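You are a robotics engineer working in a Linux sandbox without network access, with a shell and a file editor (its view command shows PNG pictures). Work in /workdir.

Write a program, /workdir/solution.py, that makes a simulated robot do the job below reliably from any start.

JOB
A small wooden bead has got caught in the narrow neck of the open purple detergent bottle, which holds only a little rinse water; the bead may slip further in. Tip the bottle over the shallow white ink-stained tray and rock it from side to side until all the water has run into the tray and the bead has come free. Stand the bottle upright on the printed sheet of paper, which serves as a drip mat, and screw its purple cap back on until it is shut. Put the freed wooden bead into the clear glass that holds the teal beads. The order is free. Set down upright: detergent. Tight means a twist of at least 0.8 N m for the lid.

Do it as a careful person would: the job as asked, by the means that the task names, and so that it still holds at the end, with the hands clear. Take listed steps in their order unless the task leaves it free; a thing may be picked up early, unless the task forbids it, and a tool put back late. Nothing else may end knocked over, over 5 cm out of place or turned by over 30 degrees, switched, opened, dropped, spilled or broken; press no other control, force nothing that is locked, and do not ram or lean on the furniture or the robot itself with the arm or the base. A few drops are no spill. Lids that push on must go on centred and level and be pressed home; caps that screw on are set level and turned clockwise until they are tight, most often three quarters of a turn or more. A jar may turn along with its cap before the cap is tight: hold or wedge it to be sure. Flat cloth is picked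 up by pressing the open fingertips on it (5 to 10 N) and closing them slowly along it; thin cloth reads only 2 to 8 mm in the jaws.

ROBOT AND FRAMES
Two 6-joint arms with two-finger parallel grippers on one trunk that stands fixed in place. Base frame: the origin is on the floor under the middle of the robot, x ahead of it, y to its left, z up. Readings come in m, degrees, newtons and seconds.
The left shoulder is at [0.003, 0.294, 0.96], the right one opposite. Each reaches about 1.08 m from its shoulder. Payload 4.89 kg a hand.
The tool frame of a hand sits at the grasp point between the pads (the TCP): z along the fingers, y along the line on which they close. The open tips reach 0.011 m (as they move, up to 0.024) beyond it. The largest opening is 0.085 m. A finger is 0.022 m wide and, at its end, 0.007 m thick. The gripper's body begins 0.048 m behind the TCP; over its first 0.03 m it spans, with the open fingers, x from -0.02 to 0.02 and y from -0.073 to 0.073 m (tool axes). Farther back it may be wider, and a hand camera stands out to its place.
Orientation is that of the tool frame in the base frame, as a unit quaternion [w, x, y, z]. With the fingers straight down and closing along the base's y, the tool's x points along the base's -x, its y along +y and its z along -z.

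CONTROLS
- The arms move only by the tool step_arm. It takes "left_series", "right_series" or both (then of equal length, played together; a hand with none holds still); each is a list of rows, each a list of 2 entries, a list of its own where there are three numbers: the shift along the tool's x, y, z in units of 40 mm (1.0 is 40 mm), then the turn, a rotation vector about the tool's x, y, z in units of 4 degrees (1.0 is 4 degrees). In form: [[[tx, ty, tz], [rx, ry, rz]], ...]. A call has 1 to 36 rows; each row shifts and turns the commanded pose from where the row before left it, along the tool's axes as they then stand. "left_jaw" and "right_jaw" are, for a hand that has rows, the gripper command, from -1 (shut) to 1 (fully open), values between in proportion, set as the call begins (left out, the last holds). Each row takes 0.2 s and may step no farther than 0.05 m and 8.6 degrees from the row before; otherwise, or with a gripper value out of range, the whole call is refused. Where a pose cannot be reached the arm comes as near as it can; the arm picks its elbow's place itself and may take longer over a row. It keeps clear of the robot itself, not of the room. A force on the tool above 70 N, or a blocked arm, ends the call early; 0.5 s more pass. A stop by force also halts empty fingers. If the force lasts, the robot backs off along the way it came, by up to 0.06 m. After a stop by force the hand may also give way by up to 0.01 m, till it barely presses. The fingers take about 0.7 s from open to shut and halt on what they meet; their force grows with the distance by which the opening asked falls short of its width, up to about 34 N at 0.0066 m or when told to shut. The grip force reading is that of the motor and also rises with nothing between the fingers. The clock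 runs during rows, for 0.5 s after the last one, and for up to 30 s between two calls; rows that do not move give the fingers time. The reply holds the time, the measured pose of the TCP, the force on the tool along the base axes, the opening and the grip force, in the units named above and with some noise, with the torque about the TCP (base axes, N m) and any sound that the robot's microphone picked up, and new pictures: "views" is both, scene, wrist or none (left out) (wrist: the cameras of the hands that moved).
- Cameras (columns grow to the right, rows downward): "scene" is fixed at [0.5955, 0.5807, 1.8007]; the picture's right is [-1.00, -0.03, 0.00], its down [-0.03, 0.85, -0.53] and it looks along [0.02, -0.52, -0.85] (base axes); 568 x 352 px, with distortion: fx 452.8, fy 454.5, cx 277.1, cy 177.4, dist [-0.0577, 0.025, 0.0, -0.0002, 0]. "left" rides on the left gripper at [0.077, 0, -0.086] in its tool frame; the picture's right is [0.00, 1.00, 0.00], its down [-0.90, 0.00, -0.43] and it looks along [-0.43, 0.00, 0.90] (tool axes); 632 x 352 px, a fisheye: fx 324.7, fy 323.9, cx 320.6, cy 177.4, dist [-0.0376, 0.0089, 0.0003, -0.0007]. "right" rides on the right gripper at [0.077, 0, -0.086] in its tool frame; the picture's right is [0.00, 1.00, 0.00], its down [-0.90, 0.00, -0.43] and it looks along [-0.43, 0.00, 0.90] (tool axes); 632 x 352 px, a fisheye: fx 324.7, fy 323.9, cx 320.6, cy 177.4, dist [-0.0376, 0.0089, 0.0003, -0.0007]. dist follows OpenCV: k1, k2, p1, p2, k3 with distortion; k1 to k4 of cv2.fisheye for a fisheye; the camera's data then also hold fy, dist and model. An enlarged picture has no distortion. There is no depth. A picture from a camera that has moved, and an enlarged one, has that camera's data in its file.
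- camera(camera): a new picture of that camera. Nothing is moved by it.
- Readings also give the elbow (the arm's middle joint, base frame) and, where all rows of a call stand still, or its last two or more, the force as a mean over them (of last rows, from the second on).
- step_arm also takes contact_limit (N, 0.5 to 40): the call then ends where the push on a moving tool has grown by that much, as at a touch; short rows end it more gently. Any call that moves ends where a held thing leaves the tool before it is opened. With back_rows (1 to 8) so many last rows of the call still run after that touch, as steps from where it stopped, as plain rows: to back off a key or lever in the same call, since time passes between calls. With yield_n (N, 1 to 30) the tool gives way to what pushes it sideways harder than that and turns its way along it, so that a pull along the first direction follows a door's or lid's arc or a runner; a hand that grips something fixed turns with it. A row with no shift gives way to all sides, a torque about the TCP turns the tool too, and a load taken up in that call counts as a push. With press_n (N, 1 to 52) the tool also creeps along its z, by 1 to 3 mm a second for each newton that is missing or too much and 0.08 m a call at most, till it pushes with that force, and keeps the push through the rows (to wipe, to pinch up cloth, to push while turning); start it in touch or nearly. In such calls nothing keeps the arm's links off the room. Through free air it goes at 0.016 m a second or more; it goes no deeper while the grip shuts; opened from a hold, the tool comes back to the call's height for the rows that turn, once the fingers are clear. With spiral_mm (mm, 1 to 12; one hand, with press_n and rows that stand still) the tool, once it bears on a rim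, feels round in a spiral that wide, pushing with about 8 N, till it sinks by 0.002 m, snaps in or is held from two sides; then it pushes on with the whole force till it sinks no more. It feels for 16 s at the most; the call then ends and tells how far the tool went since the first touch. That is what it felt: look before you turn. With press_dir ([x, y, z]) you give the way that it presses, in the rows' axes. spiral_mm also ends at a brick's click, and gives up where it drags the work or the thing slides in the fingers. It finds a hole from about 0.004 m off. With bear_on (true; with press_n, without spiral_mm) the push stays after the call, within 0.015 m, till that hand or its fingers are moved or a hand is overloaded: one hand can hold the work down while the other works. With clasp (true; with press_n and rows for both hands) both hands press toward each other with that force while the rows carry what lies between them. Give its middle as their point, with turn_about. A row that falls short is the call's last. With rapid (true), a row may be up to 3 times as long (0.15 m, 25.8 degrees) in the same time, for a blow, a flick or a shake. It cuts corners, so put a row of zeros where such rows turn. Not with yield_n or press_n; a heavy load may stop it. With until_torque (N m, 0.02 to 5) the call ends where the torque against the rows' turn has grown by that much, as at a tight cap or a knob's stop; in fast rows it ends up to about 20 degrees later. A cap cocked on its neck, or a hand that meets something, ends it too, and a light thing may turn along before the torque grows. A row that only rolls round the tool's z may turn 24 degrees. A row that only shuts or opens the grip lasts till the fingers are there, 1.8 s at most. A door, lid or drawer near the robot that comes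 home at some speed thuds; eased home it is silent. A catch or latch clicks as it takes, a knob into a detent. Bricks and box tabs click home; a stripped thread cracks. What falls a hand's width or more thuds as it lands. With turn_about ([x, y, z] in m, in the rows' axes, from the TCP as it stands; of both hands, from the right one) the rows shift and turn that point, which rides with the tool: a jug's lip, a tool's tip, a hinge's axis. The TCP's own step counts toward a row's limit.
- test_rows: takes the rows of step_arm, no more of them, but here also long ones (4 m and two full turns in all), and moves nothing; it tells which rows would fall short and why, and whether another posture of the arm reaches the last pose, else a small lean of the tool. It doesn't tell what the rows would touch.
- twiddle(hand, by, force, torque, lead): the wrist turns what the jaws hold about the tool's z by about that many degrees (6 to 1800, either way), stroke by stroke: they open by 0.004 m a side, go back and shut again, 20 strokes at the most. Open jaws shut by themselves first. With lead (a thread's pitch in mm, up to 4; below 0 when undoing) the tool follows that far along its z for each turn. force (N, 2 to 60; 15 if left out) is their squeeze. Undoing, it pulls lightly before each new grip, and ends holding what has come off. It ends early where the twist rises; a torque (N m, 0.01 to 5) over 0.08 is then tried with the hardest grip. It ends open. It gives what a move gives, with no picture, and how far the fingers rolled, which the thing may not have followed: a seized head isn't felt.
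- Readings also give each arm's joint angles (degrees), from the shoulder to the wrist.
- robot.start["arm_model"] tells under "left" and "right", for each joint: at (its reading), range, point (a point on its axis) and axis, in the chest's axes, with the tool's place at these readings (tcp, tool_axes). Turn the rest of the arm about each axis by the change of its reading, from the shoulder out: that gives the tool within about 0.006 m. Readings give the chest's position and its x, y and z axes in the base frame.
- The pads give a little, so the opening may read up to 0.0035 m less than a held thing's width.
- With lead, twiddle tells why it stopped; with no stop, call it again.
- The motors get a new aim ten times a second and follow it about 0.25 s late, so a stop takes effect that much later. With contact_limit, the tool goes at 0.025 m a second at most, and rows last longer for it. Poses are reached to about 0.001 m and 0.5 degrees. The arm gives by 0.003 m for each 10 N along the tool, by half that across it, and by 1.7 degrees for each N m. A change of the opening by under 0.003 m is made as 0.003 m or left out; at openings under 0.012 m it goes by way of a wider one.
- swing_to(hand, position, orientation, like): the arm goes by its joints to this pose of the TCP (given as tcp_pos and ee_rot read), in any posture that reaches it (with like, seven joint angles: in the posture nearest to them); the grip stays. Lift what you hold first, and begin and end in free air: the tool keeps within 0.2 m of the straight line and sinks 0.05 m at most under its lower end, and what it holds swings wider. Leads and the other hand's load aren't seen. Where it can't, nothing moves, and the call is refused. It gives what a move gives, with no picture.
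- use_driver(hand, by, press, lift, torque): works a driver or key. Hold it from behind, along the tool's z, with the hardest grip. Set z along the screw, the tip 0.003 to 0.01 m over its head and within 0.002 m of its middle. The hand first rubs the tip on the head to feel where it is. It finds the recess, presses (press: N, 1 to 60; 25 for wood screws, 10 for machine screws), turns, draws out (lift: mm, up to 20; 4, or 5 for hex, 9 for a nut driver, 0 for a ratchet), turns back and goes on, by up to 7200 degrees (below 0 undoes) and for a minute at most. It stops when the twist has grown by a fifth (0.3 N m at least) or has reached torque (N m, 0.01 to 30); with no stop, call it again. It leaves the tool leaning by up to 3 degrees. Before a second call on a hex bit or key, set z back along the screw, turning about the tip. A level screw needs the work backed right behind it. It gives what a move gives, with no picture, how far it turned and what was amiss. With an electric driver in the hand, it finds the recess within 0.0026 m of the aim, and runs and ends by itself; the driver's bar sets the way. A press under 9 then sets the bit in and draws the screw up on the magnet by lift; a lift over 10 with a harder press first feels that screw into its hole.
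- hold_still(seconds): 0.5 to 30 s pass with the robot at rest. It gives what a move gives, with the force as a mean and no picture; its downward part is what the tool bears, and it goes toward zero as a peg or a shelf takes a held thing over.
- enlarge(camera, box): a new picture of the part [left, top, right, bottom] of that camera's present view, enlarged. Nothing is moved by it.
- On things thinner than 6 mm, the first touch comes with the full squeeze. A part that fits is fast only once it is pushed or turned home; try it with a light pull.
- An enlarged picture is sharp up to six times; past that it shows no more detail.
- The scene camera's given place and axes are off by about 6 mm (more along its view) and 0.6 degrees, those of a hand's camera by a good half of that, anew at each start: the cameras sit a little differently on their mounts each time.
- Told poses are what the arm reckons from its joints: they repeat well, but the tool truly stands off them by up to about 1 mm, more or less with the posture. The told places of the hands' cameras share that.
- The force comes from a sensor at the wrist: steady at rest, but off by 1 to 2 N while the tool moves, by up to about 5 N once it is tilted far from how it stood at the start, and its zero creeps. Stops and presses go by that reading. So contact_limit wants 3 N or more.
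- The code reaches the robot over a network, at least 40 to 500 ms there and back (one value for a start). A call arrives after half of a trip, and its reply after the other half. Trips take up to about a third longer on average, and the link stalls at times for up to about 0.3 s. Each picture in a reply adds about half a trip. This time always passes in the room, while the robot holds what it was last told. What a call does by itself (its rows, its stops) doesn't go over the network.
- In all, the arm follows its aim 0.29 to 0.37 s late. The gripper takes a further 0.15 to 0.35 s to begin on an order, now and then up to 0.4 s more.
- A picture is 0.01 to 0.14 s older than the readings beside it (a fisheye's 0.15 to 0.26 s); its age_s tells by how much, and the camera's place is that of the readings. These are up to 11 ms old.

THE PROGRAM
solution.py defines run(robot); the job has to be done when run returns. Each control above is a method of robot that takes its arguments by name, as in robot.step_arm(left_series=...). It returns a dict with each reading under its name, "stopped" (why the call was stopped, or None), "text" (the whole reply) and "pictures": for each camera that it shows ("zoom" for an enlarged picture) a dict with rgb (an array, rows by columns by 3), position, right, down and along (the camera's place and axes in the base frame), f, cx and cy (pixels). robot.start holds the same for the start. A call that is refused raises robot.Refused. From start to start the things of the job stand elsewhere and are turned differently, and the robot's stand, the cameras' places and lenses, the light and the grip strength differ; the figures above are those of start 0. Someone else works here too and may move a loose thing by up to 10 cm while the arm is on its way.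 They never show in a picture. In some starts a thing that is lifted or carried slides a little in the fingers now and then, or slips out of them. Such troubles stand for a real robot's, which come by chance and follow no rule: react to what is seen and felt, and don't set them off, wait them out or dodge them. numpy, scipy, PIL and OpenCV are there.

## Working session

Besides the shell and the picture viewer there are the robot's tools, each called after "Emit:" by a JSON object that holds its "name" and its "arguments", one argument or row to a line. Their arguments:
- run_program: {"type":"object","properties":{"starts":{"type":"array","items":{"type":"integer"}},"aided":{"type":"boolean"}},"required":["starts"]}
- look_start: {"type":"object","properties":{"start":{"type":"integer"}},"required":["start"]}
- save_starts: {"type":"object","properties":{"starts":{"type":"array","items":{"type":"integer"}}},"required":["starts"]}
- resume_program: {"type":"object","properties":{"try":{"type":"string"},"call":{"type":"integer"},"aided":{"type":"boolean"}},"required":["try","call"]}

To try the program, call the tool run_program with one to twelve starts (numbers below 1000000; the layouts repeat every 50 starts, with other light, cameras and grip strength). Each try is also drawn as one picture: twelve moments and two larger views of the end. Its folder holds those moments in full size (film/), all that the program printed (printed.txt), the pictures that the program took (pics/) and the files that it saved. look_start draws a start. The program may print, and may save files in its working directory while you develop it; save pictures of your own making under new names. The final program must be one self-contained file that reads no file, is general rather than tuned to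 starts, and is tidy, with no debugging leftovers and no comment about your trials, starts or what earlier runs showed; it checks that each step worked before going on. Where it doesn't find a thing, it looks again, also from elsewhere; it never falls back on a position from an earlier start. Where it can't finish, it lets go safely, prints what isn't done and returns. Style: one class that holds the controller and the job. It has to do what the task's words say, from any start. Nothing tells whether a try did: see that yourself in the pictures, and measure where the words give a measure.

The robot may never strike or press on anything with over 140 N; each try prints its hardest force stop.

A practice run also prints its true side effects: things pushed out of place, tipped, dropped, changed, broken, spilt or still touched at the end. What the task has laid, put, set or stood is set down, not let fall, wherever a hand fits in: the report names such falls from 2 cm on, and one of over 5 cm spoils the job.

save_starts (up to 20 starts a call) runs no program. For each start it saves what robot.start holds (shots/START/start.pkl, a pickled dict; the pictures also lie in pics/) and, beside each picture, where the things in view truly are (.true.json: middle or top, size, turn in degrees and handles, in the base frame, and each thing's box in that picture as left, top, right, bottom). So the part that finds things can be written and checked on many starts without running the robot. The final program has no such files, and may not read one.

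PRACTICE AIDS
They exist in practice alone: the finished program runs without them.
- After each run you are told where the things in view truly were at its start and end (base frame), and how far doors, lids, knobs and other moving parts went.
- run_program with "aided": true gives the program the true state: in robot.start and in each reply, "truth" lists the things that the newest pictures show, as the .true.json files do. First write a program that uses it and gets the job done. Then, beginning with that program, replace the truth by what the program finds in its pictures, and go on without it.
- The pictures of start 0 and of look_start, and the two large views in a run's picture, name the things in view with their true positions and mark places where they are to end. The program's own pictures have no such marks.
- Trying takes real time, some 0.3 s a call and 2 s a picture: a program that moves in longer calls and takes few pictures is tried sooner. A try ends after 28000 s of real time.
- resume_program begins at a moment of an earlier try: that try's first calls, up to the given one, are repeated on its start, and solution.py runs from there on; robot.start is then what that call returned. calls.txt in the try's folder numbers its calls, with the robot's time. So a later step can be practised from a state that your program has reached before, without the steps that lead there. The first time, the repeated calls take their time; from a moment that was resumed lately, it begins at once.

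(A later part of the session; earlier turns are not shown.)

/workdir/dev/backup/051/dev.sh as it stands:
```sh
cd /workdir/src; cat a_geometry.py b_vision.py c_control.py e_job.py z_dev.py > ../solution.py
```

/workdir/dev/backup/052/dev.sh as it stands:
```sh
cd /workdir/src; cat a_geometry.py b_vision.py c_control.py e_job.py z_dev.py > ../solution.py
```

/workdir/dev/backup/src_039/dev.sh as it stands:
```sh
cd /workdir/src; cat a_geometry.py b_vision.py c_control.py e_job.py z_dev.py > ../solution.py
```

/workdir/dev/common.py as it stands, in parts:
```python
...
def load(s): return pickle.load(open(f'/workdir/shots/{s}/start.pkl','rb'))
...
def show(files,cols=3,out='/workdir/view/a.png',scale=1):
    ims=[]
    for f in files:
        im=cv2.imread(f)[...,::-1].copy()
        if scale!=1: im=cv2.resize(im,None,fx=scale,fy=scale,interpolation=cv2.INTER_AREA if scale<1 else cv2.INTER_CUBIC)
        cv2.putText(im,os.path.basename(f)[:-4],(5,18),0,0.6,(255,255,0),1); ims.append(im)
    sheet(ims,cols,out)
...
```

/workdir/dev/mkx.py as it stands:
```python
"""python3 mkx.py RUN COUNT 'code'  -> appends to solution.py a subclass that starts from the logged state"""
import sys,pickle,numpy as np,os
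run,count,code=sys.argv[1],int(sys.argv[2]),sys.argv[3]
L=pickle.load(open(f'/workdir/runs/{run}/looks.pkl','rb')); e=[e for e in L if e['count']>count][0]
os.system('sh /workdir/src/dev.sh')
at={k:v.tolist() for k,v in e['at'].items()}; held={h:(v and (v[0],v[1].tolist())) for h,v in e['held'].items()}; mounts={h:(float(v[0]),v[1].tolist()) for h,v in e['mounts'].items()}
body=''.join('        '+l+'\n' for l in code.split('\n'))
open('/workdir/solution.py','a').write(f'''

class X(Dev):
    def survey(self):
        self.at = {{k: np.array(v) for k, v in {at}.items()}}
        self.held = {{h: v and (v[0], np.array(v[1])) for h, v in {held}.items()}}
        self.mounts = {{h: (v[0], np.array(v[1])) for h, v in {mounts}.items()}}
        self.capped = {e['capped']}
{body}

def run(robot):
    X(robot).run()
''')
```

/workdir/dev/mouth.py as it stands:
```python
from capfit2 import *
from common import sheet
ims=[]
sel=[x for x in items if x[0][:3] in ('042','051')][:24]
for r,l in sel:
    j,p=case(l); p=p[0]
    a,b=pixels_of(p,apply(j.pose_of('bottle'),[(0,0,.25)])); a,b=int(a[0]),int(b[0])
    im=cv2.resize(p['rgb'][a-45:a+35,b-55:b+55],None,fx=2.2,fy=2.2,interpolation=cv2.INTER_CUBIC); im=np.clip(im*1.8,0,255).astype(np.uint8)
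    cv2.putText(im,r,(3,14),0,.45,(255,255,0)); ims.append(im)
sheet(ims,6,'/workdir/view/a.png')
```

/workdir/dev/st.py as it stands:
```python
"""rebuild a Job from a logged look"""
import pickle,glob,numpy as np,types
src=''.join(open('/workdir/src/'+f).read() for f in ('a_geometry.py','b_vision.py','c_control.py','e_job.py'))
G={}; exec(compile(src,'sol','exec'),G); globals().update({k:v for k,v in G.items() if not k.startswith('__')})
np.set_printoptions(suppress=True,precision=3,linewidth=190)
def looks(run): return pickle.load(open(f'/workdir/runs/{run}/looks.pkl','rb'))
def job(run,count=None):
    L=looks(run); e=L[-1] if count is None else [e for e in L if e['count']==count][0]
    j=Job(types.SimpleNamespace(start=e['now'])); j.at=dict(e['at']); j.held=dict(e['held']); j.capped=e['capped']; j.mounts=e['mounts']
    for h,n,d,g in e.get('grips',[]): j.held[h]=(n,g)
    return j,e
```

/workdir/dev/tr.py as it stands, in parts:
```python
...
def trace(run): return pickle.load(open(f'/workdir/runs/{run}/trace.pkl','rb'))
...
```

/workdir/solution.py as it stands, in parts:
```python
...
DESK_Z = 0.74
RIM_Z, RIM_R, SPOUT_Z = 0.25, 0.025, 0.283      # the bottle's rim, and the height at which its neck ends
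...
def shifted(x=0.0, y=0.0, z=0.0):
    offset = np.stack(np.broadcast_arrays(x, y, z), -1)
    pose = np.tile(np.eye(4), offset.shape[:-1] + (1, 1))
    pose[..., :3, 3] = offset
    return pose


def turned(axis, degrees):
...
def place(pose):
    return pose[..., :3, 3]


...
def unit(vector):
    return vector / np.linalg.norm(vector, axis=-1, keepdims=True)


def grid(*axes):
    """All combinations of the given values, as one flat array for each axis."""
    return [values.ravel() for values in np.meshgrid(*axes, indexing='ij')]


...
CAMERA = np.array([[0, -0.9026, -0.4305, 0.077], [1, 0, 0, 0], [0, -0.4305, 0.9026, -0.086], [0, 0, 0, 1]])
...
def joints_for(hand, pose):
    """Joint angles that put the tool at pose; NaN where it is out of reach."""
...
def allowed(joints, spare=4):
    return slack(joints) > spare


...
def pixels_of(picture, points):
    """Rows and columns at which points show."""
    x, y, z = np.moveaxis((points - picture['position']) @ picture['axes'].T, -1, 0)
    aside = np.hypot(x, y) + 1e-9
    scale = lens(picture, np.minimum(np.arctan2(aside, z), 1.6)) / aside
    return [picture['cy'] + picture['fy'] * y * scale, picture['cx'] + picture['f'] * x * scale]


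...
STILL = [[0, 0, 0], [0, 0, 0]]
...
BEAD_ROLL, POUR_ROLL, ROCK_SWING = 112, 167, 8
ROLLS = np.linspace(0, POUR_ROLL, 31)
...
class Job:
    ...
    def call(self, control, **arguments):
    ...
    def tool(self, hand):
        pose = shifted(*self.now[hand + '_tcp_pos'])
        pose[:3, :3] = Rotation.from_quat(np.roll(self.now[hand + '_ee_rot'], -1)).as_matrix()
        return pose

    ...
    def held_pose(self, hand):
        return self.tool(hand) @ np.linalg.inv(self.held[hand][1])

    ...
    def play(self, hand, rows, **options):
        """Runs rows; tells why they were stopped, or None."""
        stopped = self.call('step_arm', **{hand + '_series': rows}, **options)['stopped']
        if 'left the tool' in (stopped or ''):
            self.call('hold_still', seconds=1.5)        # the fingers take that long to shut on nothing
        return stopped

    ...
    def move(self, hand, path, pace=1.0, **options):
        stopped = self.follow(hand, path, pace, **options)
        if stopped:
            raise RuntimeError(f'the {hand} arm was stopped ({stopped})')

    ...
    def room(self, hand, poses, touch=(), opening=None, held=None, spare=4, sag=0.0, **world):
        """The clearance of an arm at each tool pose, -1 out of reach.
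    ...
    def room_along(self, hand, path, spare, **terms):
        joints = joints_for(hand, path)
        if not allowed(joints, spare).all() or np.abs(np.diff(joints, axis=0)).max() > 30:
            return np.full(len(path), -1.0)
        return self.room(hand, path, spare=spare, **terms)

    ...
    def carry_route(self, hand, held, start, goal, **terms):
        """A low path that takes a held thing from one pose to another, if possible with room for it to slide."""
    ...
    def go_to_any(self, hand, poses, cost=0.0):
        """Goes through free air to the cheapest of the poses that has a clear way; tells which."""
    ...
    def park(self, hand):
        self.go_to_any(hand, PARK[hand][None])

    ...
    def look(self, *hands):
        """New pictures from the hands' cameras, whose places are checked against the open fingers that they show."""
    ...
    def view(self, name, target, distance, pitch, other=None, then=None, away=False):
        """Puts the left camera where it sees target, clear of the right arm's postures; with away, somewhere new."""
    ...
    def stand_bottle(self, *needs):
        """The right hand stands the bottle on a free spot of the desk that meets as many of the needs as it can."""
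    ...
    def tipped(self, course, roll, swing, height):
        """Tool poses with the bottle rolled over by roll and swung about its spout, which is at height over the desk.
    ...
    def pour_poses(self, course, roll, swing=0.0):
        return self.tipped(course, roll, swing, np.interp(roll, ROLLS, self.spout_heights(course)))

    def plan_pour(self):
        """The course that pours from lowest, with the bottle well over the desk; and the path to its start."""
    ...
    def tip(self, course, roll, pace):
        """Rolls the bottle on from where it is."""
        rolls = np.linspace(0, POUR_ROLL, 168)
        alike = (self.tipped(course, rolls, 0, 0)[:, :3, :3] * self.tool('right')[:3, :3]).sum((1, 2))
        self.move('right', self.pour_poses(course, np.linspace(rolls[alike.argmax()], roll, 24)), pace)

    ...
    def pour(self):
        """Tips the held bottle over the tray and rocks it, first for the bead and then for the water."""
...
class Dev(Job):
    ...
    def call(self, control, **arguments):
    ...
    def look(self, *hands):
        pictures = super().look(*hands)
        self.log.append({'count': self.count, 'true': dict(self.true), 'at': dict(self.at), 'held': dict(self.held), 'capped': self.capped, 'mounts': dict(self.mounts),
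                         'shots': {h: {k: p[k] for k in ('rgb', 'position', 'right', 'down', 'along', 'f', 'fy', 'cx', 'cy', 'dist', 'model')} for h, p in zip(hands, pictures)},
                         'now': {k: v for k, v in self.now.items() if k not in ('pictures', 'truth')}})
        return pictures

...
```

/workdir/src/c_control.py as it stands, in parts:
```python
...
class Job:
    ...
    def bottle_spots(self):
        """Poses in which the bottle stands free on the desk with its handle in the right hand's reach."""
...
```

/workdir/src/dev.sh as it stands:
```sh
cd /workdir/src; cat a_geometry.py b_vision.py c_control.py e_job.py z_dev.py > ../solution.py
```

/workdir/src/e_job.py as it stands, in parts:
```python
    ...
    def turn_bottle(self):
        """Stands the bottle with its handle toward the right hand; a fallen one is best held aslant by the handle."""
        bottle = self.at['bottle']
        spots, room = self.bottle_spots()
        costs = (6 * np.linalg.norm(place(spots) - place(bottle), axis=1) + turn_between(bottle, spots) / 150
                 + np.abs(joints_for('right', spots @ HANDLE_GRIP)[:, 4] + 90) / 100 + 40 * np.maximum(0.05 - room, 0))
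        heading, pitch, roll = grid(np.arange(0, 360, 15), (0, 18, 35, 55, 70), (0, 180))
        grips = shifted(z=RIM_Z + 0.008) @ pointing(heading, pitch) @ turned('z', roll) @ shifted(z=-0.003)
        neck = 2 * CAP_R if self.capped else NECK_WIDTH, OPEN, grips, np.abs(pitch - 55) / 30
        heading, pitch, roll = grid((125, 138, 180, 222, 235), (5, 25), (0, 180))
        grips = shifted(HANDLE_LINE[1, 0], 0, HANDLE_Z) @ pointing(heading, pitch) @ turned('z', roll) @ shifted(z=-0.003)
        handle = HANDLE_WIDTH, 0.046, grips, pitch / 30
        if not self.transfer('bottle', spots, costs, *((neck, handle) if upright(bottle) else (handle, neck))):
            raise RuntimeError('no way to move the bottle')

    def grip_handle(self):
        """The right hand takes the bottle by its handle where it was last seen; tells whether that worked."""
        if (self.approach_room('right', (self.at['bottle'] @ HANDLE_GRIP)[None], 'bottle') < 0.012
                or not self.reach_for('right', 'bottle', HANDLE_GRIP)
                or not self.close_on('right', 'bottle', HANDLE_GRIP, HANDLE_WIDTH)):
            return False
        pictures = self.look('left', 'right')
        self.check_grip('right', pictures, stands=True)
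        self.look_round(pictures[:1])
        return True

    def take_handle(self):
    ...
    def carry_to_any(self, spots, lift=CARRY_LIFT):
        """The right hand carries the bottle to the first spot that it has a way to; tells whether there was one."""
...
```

```bash
cd /workdir/dev; export OMP_NUM_THREADS=1 OPENBLAS_NUM_THREADS=1; cat capfit2.py | head -30; python3 mouth.py; ls -la ../view/a.png
```

```text
import pickle,sys,numpy as np,types,cv2
import st
from st import *
np.set_printoptions(suppress=True,precision=1,linewidth=200)
items=pickle.load(open('/tmp/capitems.pkl','rb'))
def case(l):
    j=Job(types.SimpleNamespace(start=l['now'])); j.at=dict(l['at']); j.held=dict(l['held']); j.capped=l['capped']; j.mounts=l['mounts']
    return j,[prepared(l['shots']['left'])]
def err(j,l,pose):
    return (middle_of('cap',pose)-l['true']['cap']['centre'])@j.tool('left')[:3,:3]*1000
if __name__=='__main__':
    ims=[]
    for r,l in items:
        if (r,l['count']) in [('045_start77',99),('046_start71',98),('051_start170',99),('051_start175',99),('050_start164',96),('042_start137',100)]:
            j,p=case(l); p=p[0]
            im=p['rgb'].copy()
            shape,others=j.purple_shapes('cap')
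            eyes,rays,sharp=outline_near('cap',j.held_pose('left'),[p],others,0.15,4000)
            rows,cols=pixels_of(p,eyes+rays*0.1)
            for a,b,s in zip(rows,cols,sharp): im[int(round(a))%352,int(round(b))%632]=(0,255,0) if s else (255,0,0)
            t=shifted(*l['true']['cap']['centre'])@shifted(z=-.02)
            for z in (0,0.036):
                for a,b in zip(*pixels_of(p,apply(t,circle(CAP_R,z,40)))): cv2.circle(im,(int(round(b)),int(round(a))),1,(255,255,0),-1)
            ims.append(cv2.resize(im[90:,170:470],None,fx=1.7,fy=1.7))
    from common import sheet
    sheet(ims,3,'/workdir/view/a.png')
-rw-r--r-- 1 agent agent 1326709 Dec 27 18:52 ../view/a.png
```

View /workdir/view/a.png

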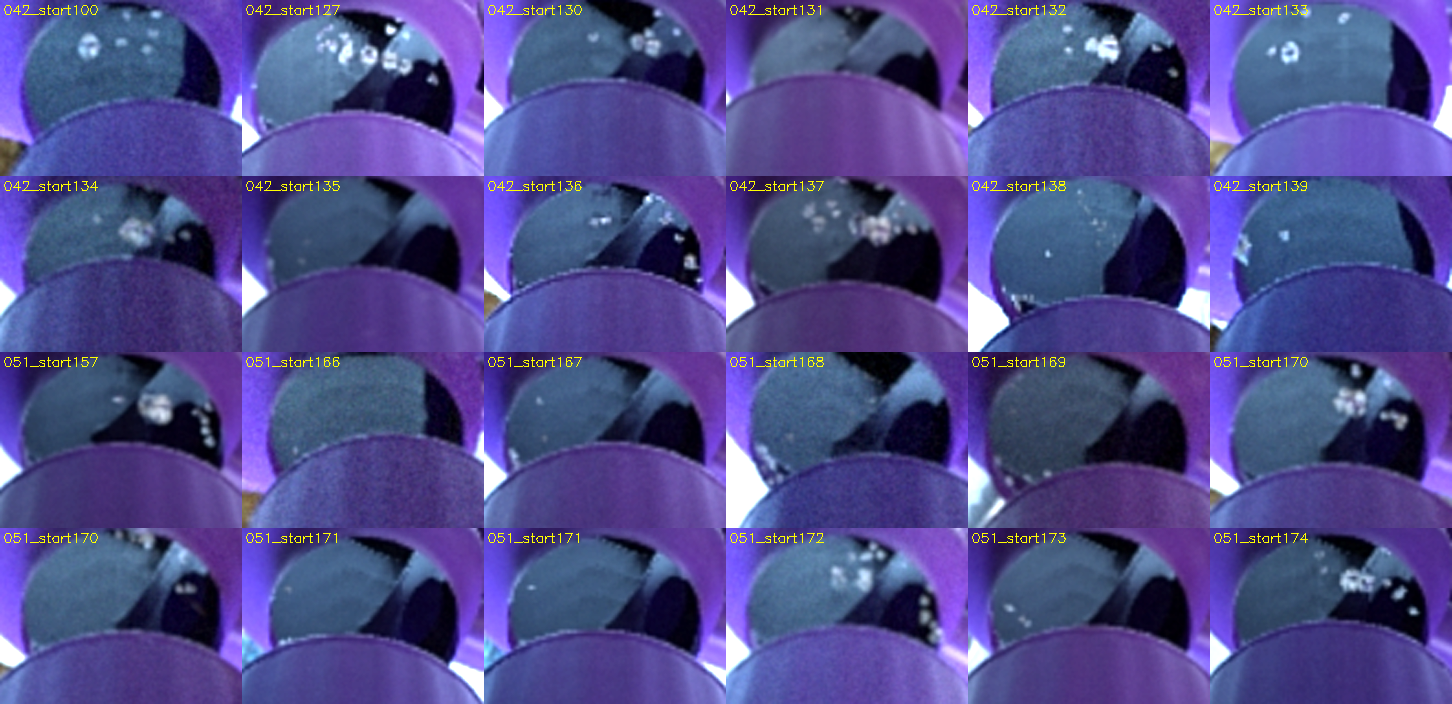

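```bash
cd /workdir; python3 - <<'E'
import pickle
T=pickle.load(open('runs/051_start172/trace.pkl','rb'))
for t in T:
    if 'pour' in t['where'] or 'seat_cap' in t['where']: print(t['count'], round(t['now'].get('t',0),1), t['where'][-40:])
E
cat dev/mkb.sh; cat runs/051_start172/dev.txt
```

```text
20 47.1 empty_bottle/pour/view/go_to_any
21 0 empty_bottle/pour/check_aim/look/look
22 0 empty_bottle/pour/check_aim/look/look
23 52.9 empty_bottle/pour
24 57.8 empty_bottle/pour
25 0 empty_bottle/pour/check_aim/look/look
26 0 empty_bottle/pour/check_aim/look/look
27 64.7 empty_bottle/pour/tip
28 0 empty_bottle/pour/check_aim/look/look
29 0 empty_bottle/pour/check_aim/look/look
30 68.8 empty_bottle/pour/tip
31 0 empty_bottle/pour/check_aim/look/look
32 0 empty_bottle/pour/check_aim/look/look
33 75.5 empty_bottle/pour/tip
34 81.6 empty_bottle/pour
35 0 empty_bottle/pour/check_aim/look/look
36 0 empty_bottle/pour/check_aim/look/look
37 86.7 empty_bottle/pour/tip
38 0 empty_bottle/pour/check_aim/look/look
39 0 empty_bottle/pour/check_aim/look/look
40 93.0 empty_bottle/pour/tip
41 0 empty_bottle/pour/check_aim/look/look
42 0 empty_bottle/pour/check_aim/look/look
43 99.3 empty_bottle/pour/tip
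44 104.0 empty_bottle/pour
45 108.8 empty_bottle/pour
46 115.9 empty_bottle/pour/tip
47 123.0 empty_bottle/pour/tip
48 0 empty_bottle/pour/look/look
81 0 cap_bottle/seat_cap/look/look
82 0 cap_bottle/seat_cap/look/look
83 211.9 cap_bottle/seat_cap
84 213.8 cap_bottle/seat_cap/touch_down
85 222.4 cap_bottle/seat_cap
#!/bin/sh
# resume experiment that only does the bead: sh mkb.sh RUN COUNT
cd /workdir/dev; python3 mkx.py $1 $2 "pass"
cat >> /workdir/solution.py <<'F'

X.empty_bottle = X.cap_bottle = X.stand_on_paper = lambda self: None
F
[85 222s] TEXT cap_bottle/seat_cap ['stopped in row 10 (left hand): it sank and bears again, or is held from two sides; the commanded pose is now the measured one']
[92 235s] tight True -98 1.02 0.2477 spirals 1
[123 323s] pinch True [-41.  11.] over 4.3 w 0.0188 pitch 90
[132 344s] clear_hands
```

```bash
cd /workdir; mkdir -p dev/backup/055 && cp src/*.py dev/backup/055/; cd dev; python3 mkx.py 051_start172 19 "pass"; cat >> /workdir/solution.py <<'F'


def peek(self, tag):
    from PIL import Image
    mouth = place(self.held_pose('right') @ shifted(z=0.25))
    for k in range(2):
        self.view('bottle', mouth + (0, 0, 0.01), 0.2, 75, away=k > 0)
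        p = self.look('left')[0]
        a, b = (float(v[0]) for v in pixels_of(p, mouth[None]))
        z = self.call('enlarge', camera='left', box=[int(b - 60), int(a - 50), int(b + 60), int(a + 50)])['pictures']['zoom']['rgb']
        Image.fromarray(z).save(f'mouth_{tag}_{k}.png')
    self.park('left')


def xrun(self):
    from PIL import Image
    self.survey()
    course, path = self.plan_pour()
    self.pour()
    peek(self, 'a')
    course, path = self.plan_pour()
    self.move('right', path, 0.5)
    wave, swell = np.sin(np.linspace(0, 4 * np.pi, 49)), np.sin(np.linspace(0, 2 * np.pi, 49)) ** 2
    self.tip(course, 110, 0.6); self.tip(course, POUR_ROLL, 0.3)
    self.call('hold_still', seconds=15)
    self.tip(course, 0, 0.55)
    peek(self, 'b')
    self.tip(course, 110, 0.6); self.tip(course, POUR_ROLL, 0.3)
    d = self.tool('right')[2, :3] * 0.04 / 0.04
    self.play('right', [[d.tolist(), [0, 0, 0]], [(-d).tolist(), [0, 0, 0]]] * 8 + [STILL] * 5)
    self.tip(course, 0, 0.55)
    peek(self, 'c')
    self.stand_bottle()


X.run = xrun
F
tail -5 /workdir/solution.py; python3 -c "import ast;ast.parse(open('/workdir/solution.py').read())"; grep -n "self.held = {h" /workdir/solution.py | cut -c1-200
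```

```text
    peek(self, 'c')
    self.stand_bottle()


X.run = xrun
1731:        self.held = {h: v and (v[0], np.array(v[1])) for h, v in {'left': None, 'right': ('bottle', [[-0.12439715640719205, -0.0005083004581567591, -0.9922323765673278, 0.06742646463426527], [-0.
```

Emit:
{"name": "resume_program", "arguments": {
  "try": "051_start172",
  "call": 19,
  "aided": true
}}

```text
start 172: the program ran to its end; ended at 279 s after 72 calls; force stops 0; side effects: none; picture: runs/055_start172/film.png
truly, at the start (base frame, m): laundry detergent middle [0.835, 0.17, 0.881], turned -146.0 degrees; mixing tray middle [0.559, 0.165, 0.748], turned -18.0 degrees; paper sheet middle [1.047, -0.177, 0.74], its own corners [[0.87, -0.187, 0.74], [1.012, -0.35, 0.74], [1.223, -0.167, 0.74], [1.081, -0.004, 0.74]], 100% lying open; wooden bead middle [0.843, 0.176, 0.99], turned 124.0 degrees; bead jar middle [0.566, 0.482, 0.786], turned 8.0 degrees
truly, at the end (base frame, m): laundry detergent middle [0.641, 0.332, 0.881], turned -136.0 degrees; mixing tray middle [0.559, 0.165, 0.748], turned -18.0 degrees; paper sheet middle [1.047, -0.177, 0.74], its own corners [[0.87, -0.187, 0.74], [1.012, -0.35, 0.74], [1.223, -0.167, 0.74], [1.081, -0.004, 0.74]], 100% lying open; wooden bead middle [0.597, 0.185, 0.753], turned 63.0 degrees; bead jar middle [0.566, 0.482, 0.786], turned 8.0 degrees
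```

```bash
cd /workdir/dev; python3 -c "
from common import *
show([f'/workdir/runs/055_start172/mouth_{t}_{k}.png' for k in (0,1) for t in 'abc'],3,scale=0.7)"
```

```text
(no output)
```

View /workdir/view/a.png

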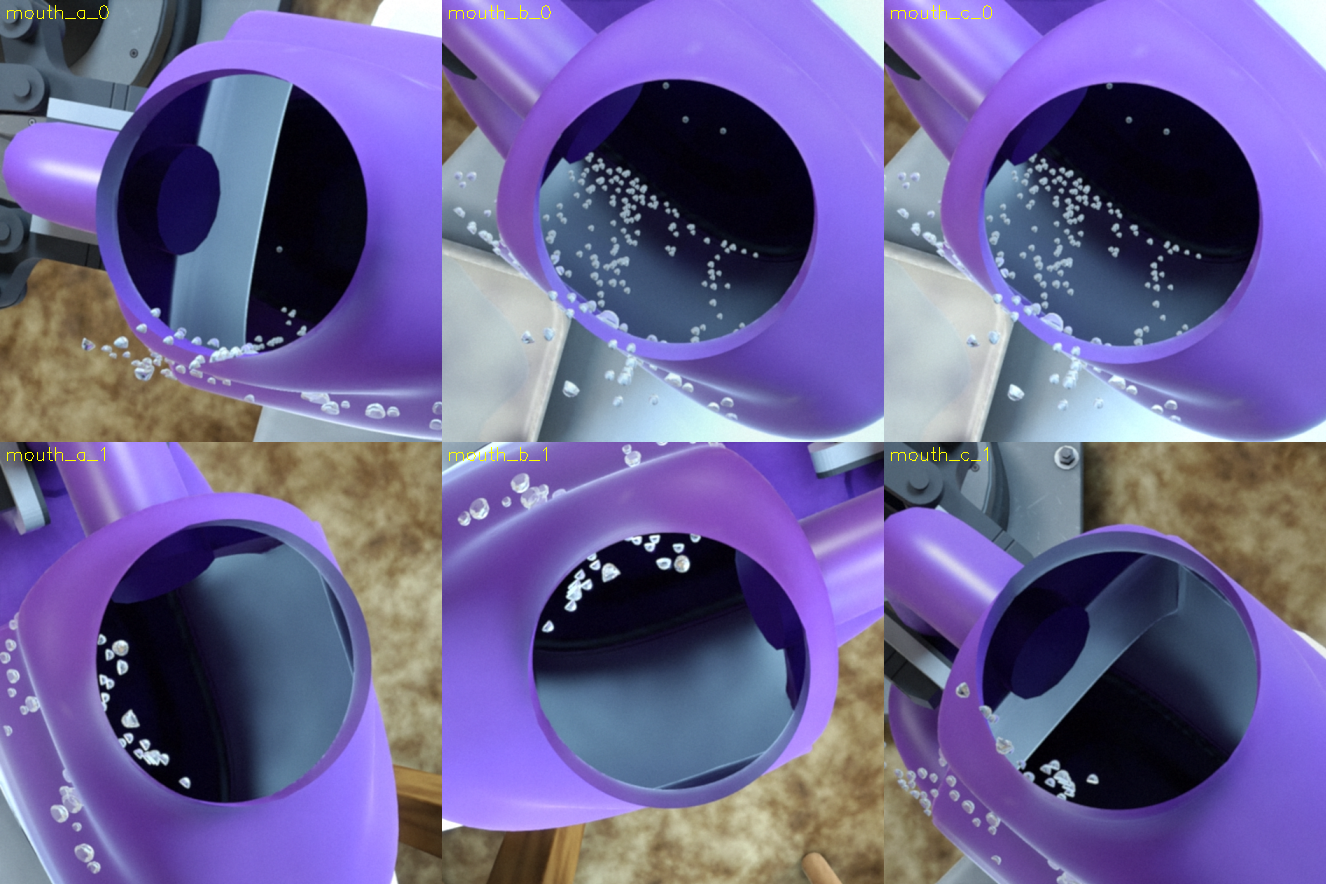

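```bash
cd /workdir; cat > dev/x_film.sh <<'G'
#!/bin/sh
# sh x_film.sh PITCH PACE : pours 051_start172 (call 19) over the bare desk
cd /workdir/dev; python3 mkx.py 051_start172 19 "pass"; cat >> /workdir/solution.py <<F


def xrun(self):
    from PIL import Image
    self.survey()
    self.park('left')
    spots = self.at['desk'] @ shifted(*grid(np.arange(0.15, 0.9, 0.03), np.arange(0.12, 0.3, 0.03)))
    far = np.min([np.linalg.norm(place(spots) - place(self.at[n]), axis=1) for n in ('tray', 'glass', 'cap')], 0)
    grip, best = self.held['right'][1], None
    for spot in spots[np.argsort(-far)][far[np.argsort(-far)] > 0.17][::2]:
        for heading, side in zip(*grid(np.arange(-30, 120, 10), (-1, 1))):
            course = place(spot)[:2], heading, side, $1
            if not allowed(joints_for('right', self.tipped(course, ROLLS[15:], 0, 0.08))).all():
                continue
            if self.room_along('right', self.pour_poses(course, ROLLS), 8, other=()).min() > 0.012:
                path = self.carry_route('right', self.held['right'], self.held_pose('right'), self.pour_poses(course, [0.0])[0] @ np.linalg.inv(grip))
                if path is not None:
                    best = course, path
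                    break
        if best:
            break
    course, path = best
    print(course)
    self.move('right', path, 0.5)
    wave, swell = np.sin(np.linspace(0, 4 * np.pi, 49)), np.sin(np.linspace(0, 2 * np.pi, 49)) ** 2
    if $2 < 0.5:
        for roll, pace in ((70, 0.6), (90, 0.4), (BEAD_ROLL, 0.2), (126, 0.2), (145, 0.2), (POUR_ROLL, 0.2)):
            self.tip(course, roll, pace)
            if roll == BEAD_ROLL:
                self.move('right', self.pour_poses(course, BEAD_ROLL, ROCK_SWING * wave), 0.5)
    else:
        self.tip(course, POUR_ROLL, $2)
    self.move('right', self.pour_poses(course, POUR_ROLL - 25 * swell, ROCK_SWING * wave), 0.7)
    self.tip(course, 0, 0.55)
    mouth = place(self.held_pose('right') @ shifted(z=0.25))
    for k in range(3):
        self.view('bottle', mouth - (0, 0, 0.03), 0.25, 60, away=k > 0)
        p = self.look('left')[0]
        a, b = (float(v[0]) for v in pixels_of(p, mouth[None]))
        z = self.call('enlarge', camera='left', box=[int(b - 100), max(0, int(a - 80)), int(b + 100), min(351, int(a + 80))])['pictures']['zoom']['rgb']
        Image.fromarray(z).save(f'mouth_{k}.png')


X.run = xrun
F
G
sh dev/x_film.sh 3 0.2
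```

```text
(no output)
```

Emit:
{"name": "resume_program", "arguments": {
  "try": "051_start172",
  "call": 19,
  "aided": true
}}

```text
start 172: the program ran to its end; ended at 124 s after 22 calls; force stops 0; side effects: spilled 17 ml or g; detergent is still touched; something was spilt; picture: runs/056_start172/film.png
truly, at the start (base frame, m): laundry detergent middle [0.835, 0.17, 0.881], turned -146.0 degrees; mixing tray middle [0.559, 0.165, 0.748], turned -18.0 degrees; paper sheet middle [1.047, -0.177, 0.74], its own corners [[0.87, -0.187, 0.74], [1.012, -0.35, 0.74], [1.223, -0.167, 0.74], [1.081, -0.004, 0.74]], 100% lying open; wooden bead middle [0.843, 0.176, 0.99], turned 124.0 degrees; bead jar middle [0.566, 0.482, 0.786], turned 8.0 degrees
truly, at the end (base frame, m): laundry detergent middle [1.013, 0.059, 1.037], turned -150.0 degrees; mixing tray middle [0.559, 0.165, 0.748], turned -18.0 degrees; paper sheet middle [1.047, -0.177, 0.74], its own corners [[0.87, -0.187, 0.74], [1.012, -0.35, 0.74], [1.223, -0.167, 0.74], [1.081, -0.004, 0.74]], 100% lying open; wooden bead middle [1.096, -0.108, 0.75], turned -102.0 degrees; bead jar middle [0.566, 0.482, 0.786], turned 8.0 degrees; lid middle [0.721, 0.014, 0.76], turned -45.0 degrees
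(array([ 1.10281301, -0.09820084]), np.int64(30), np.int64(-1), 3)
```

```bash
cd /workdir; sh dev/x_film.sh 40 1.0
```

```text
(no output)
```

Emit:
{"name": "resume_program", "arguments": {
  "try": "051_start172",
  "call": 19,
  "aided": true
}}

```text
start 172: the program ran to its end; ended at 113 s after 18 calls; force stops 0; side effects: spilled 19 ml or g; detergent is still touched; something was spilt; picture: runs/057_start172/film.png
truly, at the start (base frame, m): laundry detergent middle [0.835, 0.17, 0.881], turned -146.0 degrees; mixing tray middle [0.559, 0.165, 0.748], turned -18.0 degrees; paper sheet middle [1.047, -0.177, 0.74], its own corners [[0.87, -0.187, 0.74], [1.012, -0.35, 0.74], [1.223, -0.167, 0.74], [1.081, -0.004, 0.74]], 100% lying open; wooden bead middle [0.843, 0.176, 0.99], turned 124.0 degrees; bead jar middle [0.566, 0.482, 0.786], turned 8.0 degrees
truly, at the end (base frame, m): laundry detergent middle [0.936, -0.33, 0.897], turned 160.0 degrees; mixing tray middle [0.559, 0.165, 0.748], turned -18.0 degrees; paper sheet middle [1.047, -0.177, 0.74], its own corners [[0.87, -0.187, 0.74], [1.012, -0.35, 0.74], [1.223, -0.167, 0.741], [1.081, -0.004, 0.74]], 100% lying open; wooden bead middle [1.044, -0.076, 0.749], turned 71.0 degrees; bead jar middle [0.566, 0.482, 0.786], turned 8.0 degrees; lid middle [0.721, 0.014, 0.76], turned -45.0 degrees
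(array([ 0.99651202, -0.16144718]), np.int64(-20), np.int64(1), 40)
```

```bash
cd /workdir/dev; python3 -c "
from common import *
show([f'/workdir/runs/{r}_start172/mouth_{k}.png' for r in ('056','057') for k in range(3)],3,scale=0.7)"; cd ..; sh dev/x_film.sh 40 0.2
```

```text
(no output)
```

View /workdir/view/a.png

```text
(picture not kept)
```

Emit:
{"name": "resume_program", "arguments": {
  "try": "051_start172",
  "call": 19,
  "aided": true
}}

```text
start 172: the program ran to its end; ended at 141 s after 24 calls; force stops 0; side effects: spilled 17 ml or g; detergent is still touched; something was spilt; picture: runs/058_start172/film.png
truly, at the start (base frame, m): laundry detergent middle [0.835, 0.17, 0.881], turned -146.0 degrees; mixing tray middle [0.559, 0.165, 0.748], turned -18.0 degrees; paper sheet middle [1.047, -0.177, 0.74], its own corners [[0.87, -0.187, 0.74], [1.012, -0.35, 0.74], [1.223, -0.167, 0.74], [1.081, -0.004, 0.74]], 100% lying open; wooden bead middle [0.843, 0.176, 0.99], turned 124.0 degrees; bead jar middle [0.566, 0.482, 0.786], turned 8.0 degrees
truly, at the end (base frame, m): laundry detergent middle [0.936, -0.33, 0.897], turned 160.0 degrees; mixing tray middle [0.559, 0.165, 0.748], turned -18.0 degrees; paper sheet middle [1.047, -0.177, 0.74], its own corners [[0.871, -0.187, 0.74], [1.013, -0.35, 0.74], [1.223, -0.167, 0.741], [1.081, -0.004, 0.74]], 100% lying open; wooden bead middle [1.0, -0.143, 0.75], turned 112.0 degrees; bead jar middle [0.566, 0.482, 0.786], turned 8.0 degrees; lid middle [0.721, 0.014, 0.76], turned -45.0 degrees
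(array([ 0.99651202, -0.16144718]), np.int64(-20), np.int64(1), 40)
```

```bash
cd /workdir; sh dev/x_film.sh 3 1.0
```

```text
(no output)
```

Emit:
{"name": "resume_program", "arguments": {
  "try": "051_start172",
  "call": 19,
  "aided": true
}}

```text
start 172: the program ran to its end; ended at 96 s after 16 calls; force stops 0; side effects: spilled 17 ml or g; detergent is still touched; something was spilt; picture: runs/059_start172/film.png
truly, at the start (base frame, m): laundry detergent middle [0.835, 0.17, 0.881], turned -146.0 degrees; mixing tray middle [0.559, 0.165, 0.748], turned -18.0 degrees; paper sheet middle [1.047, -0.177, 0.74], its own corners [[0.87, -0.187, 0.74], [1.012, -0.35, 0.74], [1.223, -0.167, 0.74], [1.081, -0.004, 0.74]], 100% lying open; wooden bead middle [0.843, 0.176, 0.99], turned 124.0 degrees; bead jar middle [0.566, 0.482, 0.786], turned 8.0 degrees
truly, at the end (base frame, m): laundry detergent middle [1.012, 0.059, 1.036], turned -150.0 degrees; mixing tray middle [0.559, 0.165, 0.748], turned -18.0 degrees; paper sheet middle [1.047, -0.177, 0.74], its own corners [[0.87, -0.187, 0.74], [1.012, -0.35, 0.74], [1.223, -0.167, 0.74], [1.081, -0.004, 0.74]], 100% lying open; wooden bead middle [1.102, -0.163, 0.749], turned -36.0 degrees; bead jar middle [0.566, 0.482, 0.786], turned 8.0 degrees; lid middle [0.721, 0.014, 0.76], turned -45.0 degrees
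(array([ 1.10281301, -0.09820084]), np.int64(30), np.int64(-1), 3)
```

```bash
cd /workdir
cat > dev/x_film.sh <<'G'
#!/bin/sh
# sh x_film.sh PITCH 'lean knots' 'lean shares' 'steps (roll, pace)' : pours over the bare desk
cd /workdir/dev; python3 mkx.py ${RUN:-051_start172} ${CALL:-19} "pass"; cat >> /workdir/solution.py <<F


def tipped(self, course, roll, swing, height):
    middle, heading, side, pitch = course
    roll, swing = np.broadcast_arrays(roll, swing)
    lean = np.interp(roll, $1, $2)
    bottle = turned('z', heading + 180 + swing) @ turned('y', -lean) @ turned('x', side * roll) @ shifted(z=-SPOUT_Z)
    short = np.interp(roll, (0, 45, 75, 105, 140), (0.18, 0.065, 0.025, 0.02, 0))
    spout = middle - short[:, None] * turned('z', heading + 90 * side)[:2, 0]
    return shifted(*spout.T, DESK_Z + height) @ bottle @ self.held['right'][1]


def xrun(self):
    from PIL import Image
    self.survey()
    self.park('left')
    spots = self.at['desk'] @ shifted(*grid(np.arange(0.15, 0.9, 0.03), np.arange(0.12, 0.3, 0.03)))
    far = np.min([np.linalg.norm(place(spots) - place(self.at[n]), axis=1) for n in ('tray', 'glass', 'cap')], 0)
    grip, best = self.held['right'][1], None
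    for spot in spots[np.argsort(-far)][far[np.argsort(-far)] > 0.17][::2]:
        for heading, side in zip(*grid(np.arange(-30, 120, 10), (-1, 1))):
            course = place(spot)[:2], heading, side, 0
            if not allowed(joints_for('right', self.tipped(course, ROLLS[15:], 0, 0.08))).all():
                continue
            if self.room_along('right', self.pour_poses(course, ROLLS), 8, other=()).min() > 0.012:
                path = self.carry_route('right', self.held['right'], self.held_pose('right'), self.pour_poses(course, [0.0])[0] @ np.linalg.inv(grip))
                if path is not None:
                    best = course, path
                    break
        if best:
            break
    course, path = best
    self.move('right', path, 0.5)
    wave, swell = np.sin(np.linspace(0, 4 * np.pi, 49)), np.sin(np.linspace(0, 2 * np.pi, 49)) ** 2
    for roll, pace in $3:
        self.tip(course, roll, pace)
    self.move('right', self.pour_poses(course, POUR_ROLL - 25 * swell, ROCK_SWING * wave), 0.7)
    self.tip(course, 0, 0.55)
    mouth = place(self.held_pose('right') @ shifted(z=0.25))
    for k, aside in enumerate((0.1, 0.25, 0.5)):
        target = self.held_pose('right') @ shifted(z=0.25)
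        eye = place(target @ shifted(aside * 0.2 * 0.6, course[2] * aside * 0.2 * 0.8, 0.2))
        z = unit(place(target) - eye)
        poses = []
        for a in range(0, 360, 20):
            x = unit(np.cross(z, (np.cos(np.radians(a)), np.sin(np.radians(a)), 0)))
            m = shifted(*eye); m[:3, :3] = np.stack([x, np.cross(z, x), z], 1)
            poses.append(m @ turned('x', -10) @ np.linalg.inv(CAMERA))
        poses = np.array(poses)
        poses = poses[self.room('left', poses) > 0.02]
        if not len(poses):
            continue
        self.go_to_any('left', poses)
        p = self.look('left')[0]
        a, b = (float(v[0]) for v in pixels_of(p, mouth[None]))
        z = self.call('enlarge', camera='left', box=[int(b - 70), max(0, int(a - 70)), int(b + 70), min(351, int(a + 70))])['pictures']['zoom']['rgb']
        Image.fromarray(z).save(f'mouth_{{k}}.png'.format(k=k))


X.run, X.tipped = xrun, tipped
F
G
sh dev/x_film.sh '(0,70,115,155)' '(0,40,40,10)' '((90,0.6),(167,0.3))'; tail -5 solution.py
```

```text
        z = self.call('enlarge', camera='left', box=[int(b - 70), max(0, int(a - 70)), int(b + 70), min(351, int(a + 70))])['pictures']['zoom']['rgb']
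        Image.fromarray(z).save(f'mouth_{{k}}.png'.format(k=k))


X.run, X.tipped = xrun, tipped
```

Emit:
{"name": "resume_program", "arguments": {
  "try": "051_start172",
  "call": 19,
  "aided": true
}}

```text
start 172: the program ran to its end; ended at 101 s after 9 calls; force stops 0; side effects: spilled 17 ml or g; detergent is still touched; something was spilt; picture: runs/060_start172/film.png
truly, at the start (base frame, m): laundry detergent middle [0.835, 0.17, 0.881], turned -146.0 degrees; mixing tray middle [0.559, 0.165, 0.748], turned -18.0 degrees; paper sheet middle [1.047, -0.177, 0.74], its own corners [[0.87, -0.187, 0.74], [1.012, -0.35, 0.74], [1.223, -0.167, 0.74], [1.081, -0.004, 0.74]], 100% lying open; wooden bead middle [0.843, 0.176, 0.99], turned 124.0 degrees; bead jar middle [0.566, 0.482, 0.786], turned 8.0 degrees
truly, at the end (base frame, m): laundry detergent middle [0.936, -0.33, 0.897], turned 160.0 degrees; mixing tray middle [0.559, 0.165, 0.748], turned -18.0 degrees; paper sheet middle [1.047, -0.177, 0.74], its own corners [[0.87, -0.187, 0.74], [1.012, -0.35, 0.74], [1.223, -0.167, 0.74], [1.081, -0.004, 0.74]], 100% lying open; wooden bead middle [1.002, -0.151, 0.75], turned 123.0 degrees; bead jar middle [0.566, 0.482, 0.786], turned 8.0 degrees; lid middle [0.721, 0.014, 0.76], turned -45.0 degrees
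```

```bash
cd /workdir; sh dev/x_film.sh '(0,50,130,167)' '(0,40,40,20)' '((70,0.6),(167,0.6))'
```

```text
(no output)
```

Emit:
{"name": "resume_program", "arguments": {
  "try": "051_start172",
  "call": 19,
  "aided": true
}}

```text
start 172: the program ran to its end; ended at 98 s after 10 calls; force stops 0; side effects: spilled 19 ml or g; detergent is still touched; something was spilt; picture: runs/061_start172/film.png
truly, at the start (base frame, m): laundry detergent middle [0.835, 0.17, 0.881], turned -146.0 degrees; mixing tray middle [0.559, 0.165, 0.748], turned -18.0 degrees; paper sheet middle [1.047, -0.177, 0.74], its own corners [[0.87, -0.187, 0.74], [1.012, -0.35, 0.74], [1.223, -0.167, 0.74], [1.081, -0.004, 0.74]], 100% lying open; wooden bead middle [0.843, 0.176, 0.99], turned 124.0 degrees; bead jar middle [0.566, 0.482, 0.786], turned 8.0 degrees
truly, at the end (base frame, m): laundry detergent middle [0.893, -0.33, 0.897], turned 160.0 degrees; mixing tray middle [0.559, 0.165, 0.748], turned -18.0 degrees; paper sheet middle [1.047, -0.177, 0.74], its own corners [[0.871, -0.187, 0.74], [1.012, -0.35, 0.74], [1.223, -0.167, 0.74], [1.081, -0.004, 0.74]], 100% lying open; wooden bead middle [0.95, -0.169, 0.748], turned -123.0 degrees; bead jar middle [0.566, 0.482, 0.786], turned 8.0 degrees; lid middle [0.721, 0.014, 0.76], turned -45.0 degrees
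```

```bash
cd /workdir/dev; ls ../runs/061_start172 ../runs/060_start172; python3 -c "
from common import *
import glob
show(sorted(glob.glob('/workdir/runs/058_start172/mouth*'))+sorted(glob.glob('/workdir/runs/059_start172/mouth*'))+sorted(glob.glob('/workdir/runs/061_start172/mouth*')),3,scale=0.7)"
```

```text
../runs/060_start172:
calls.txt
film
film.png
pics
printed.txt
solution.py

../runs/061_start172:
calls.txt
film
film.png
pics
printed.txt
solution.py
```

View /workdir/view/a.png

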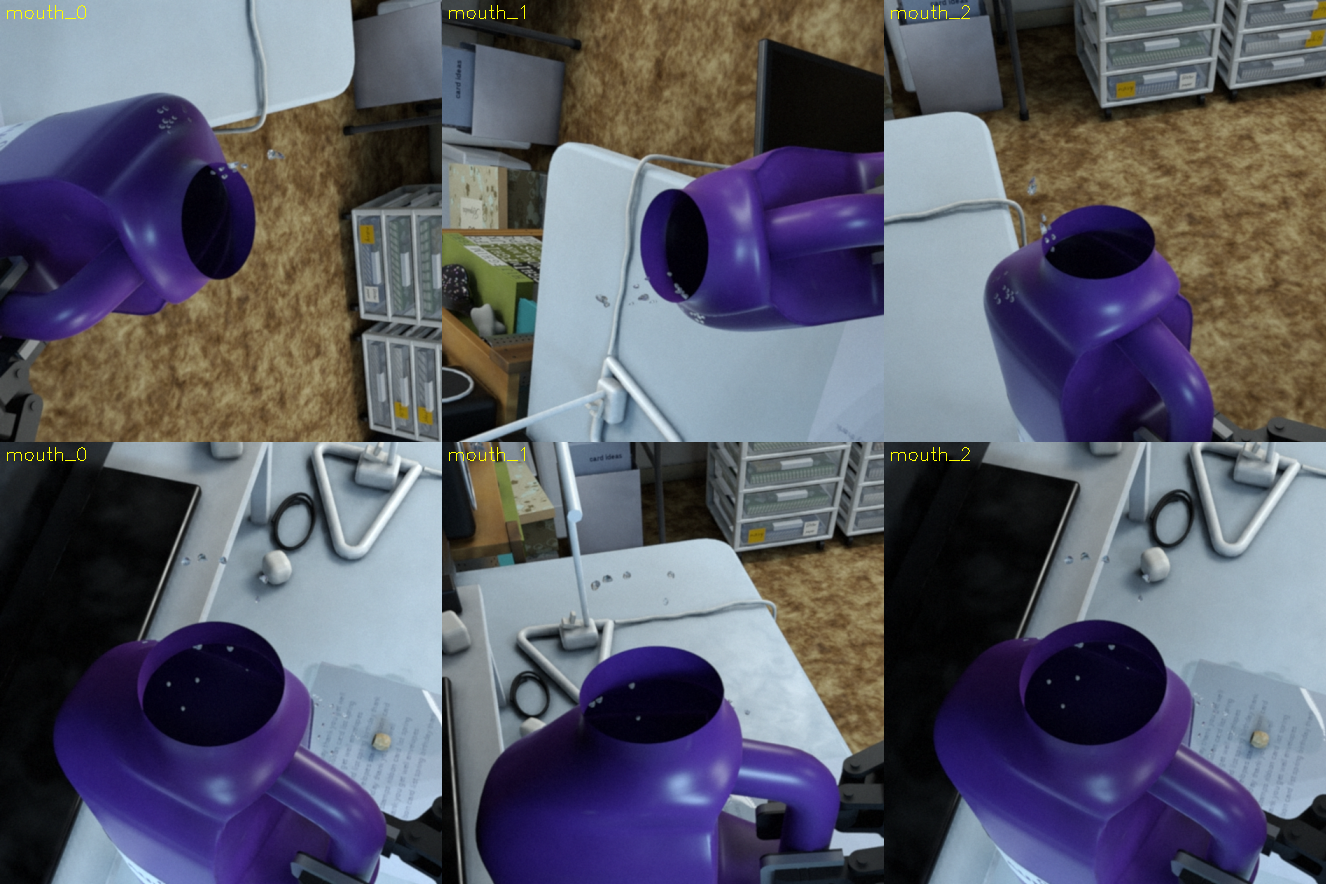

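```bash
cd /workdir; python3 - <<'E'
s=open('dev/x_film.sh').read()
i=s.index("    mouth = place(self.held_pose('right') @ shifted(z=0.25))")
j=s.index("X.run, X.tipped")
s=s[:i]+'''    spots, room = self.bottle_spots()
    self.carry_to_any(spots[np.argsort(np.linalg.norm(place(spots) - (0.68, 0.2, 0.74), axis=1))])
    target = self.held_pose('right') @ shifted(z=0.25)
    for k, (ax, ay) in enumerate(((0, 0), (0.25, 0.15), (0.25, -0.15), (0.6, 0.4 * course[2]), (0.6, -0.4 * course[2]))):
        eye = place(target @ shifted(ax * 0.17, ay * 0.17, 0.17))
        z = unit(place(target) - eye)
        poses = []
        for a in range(0, 360, 20):
            x = unit(np.cross(z, (np.cos(np.radians(a)), np.sin(np.radians(a)), 0)))
            m = shifted(*eye); m[:3, :3] = np.stack([x, np.cross(z, x), z], 1)
            poses.append(m @ turned('x', -15) @ np.linalg.inv(CAMERA))
        poses = np.array(poses)
        poses = poses[self.room('left', poses) > 0.01]
        if not len(poses):
            continue
        self.go_to_any('left', poses)
        p = self.look('left')[0]
        a, b = (float(v[0]) for v in pixels_of(p, place(target)[None]))
        z = self.call('enlarge', camera='left', box=[int(b - 60), max(0, int(a - 60)), int(b + 60), min(351, int(a + 60))])['pictures']['zoom']['rgb']
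        Image.fromarray(z).save(f'mouth_{k}.png')


'''+s[j:]
open('dev/x_film.sh','w').write(s)
E
sh dev/x_film.sh '(0,70,115,155)' '(0,40,40,10)' '((90,0.6),(167,0.3))'
```

```text
(no output)
```

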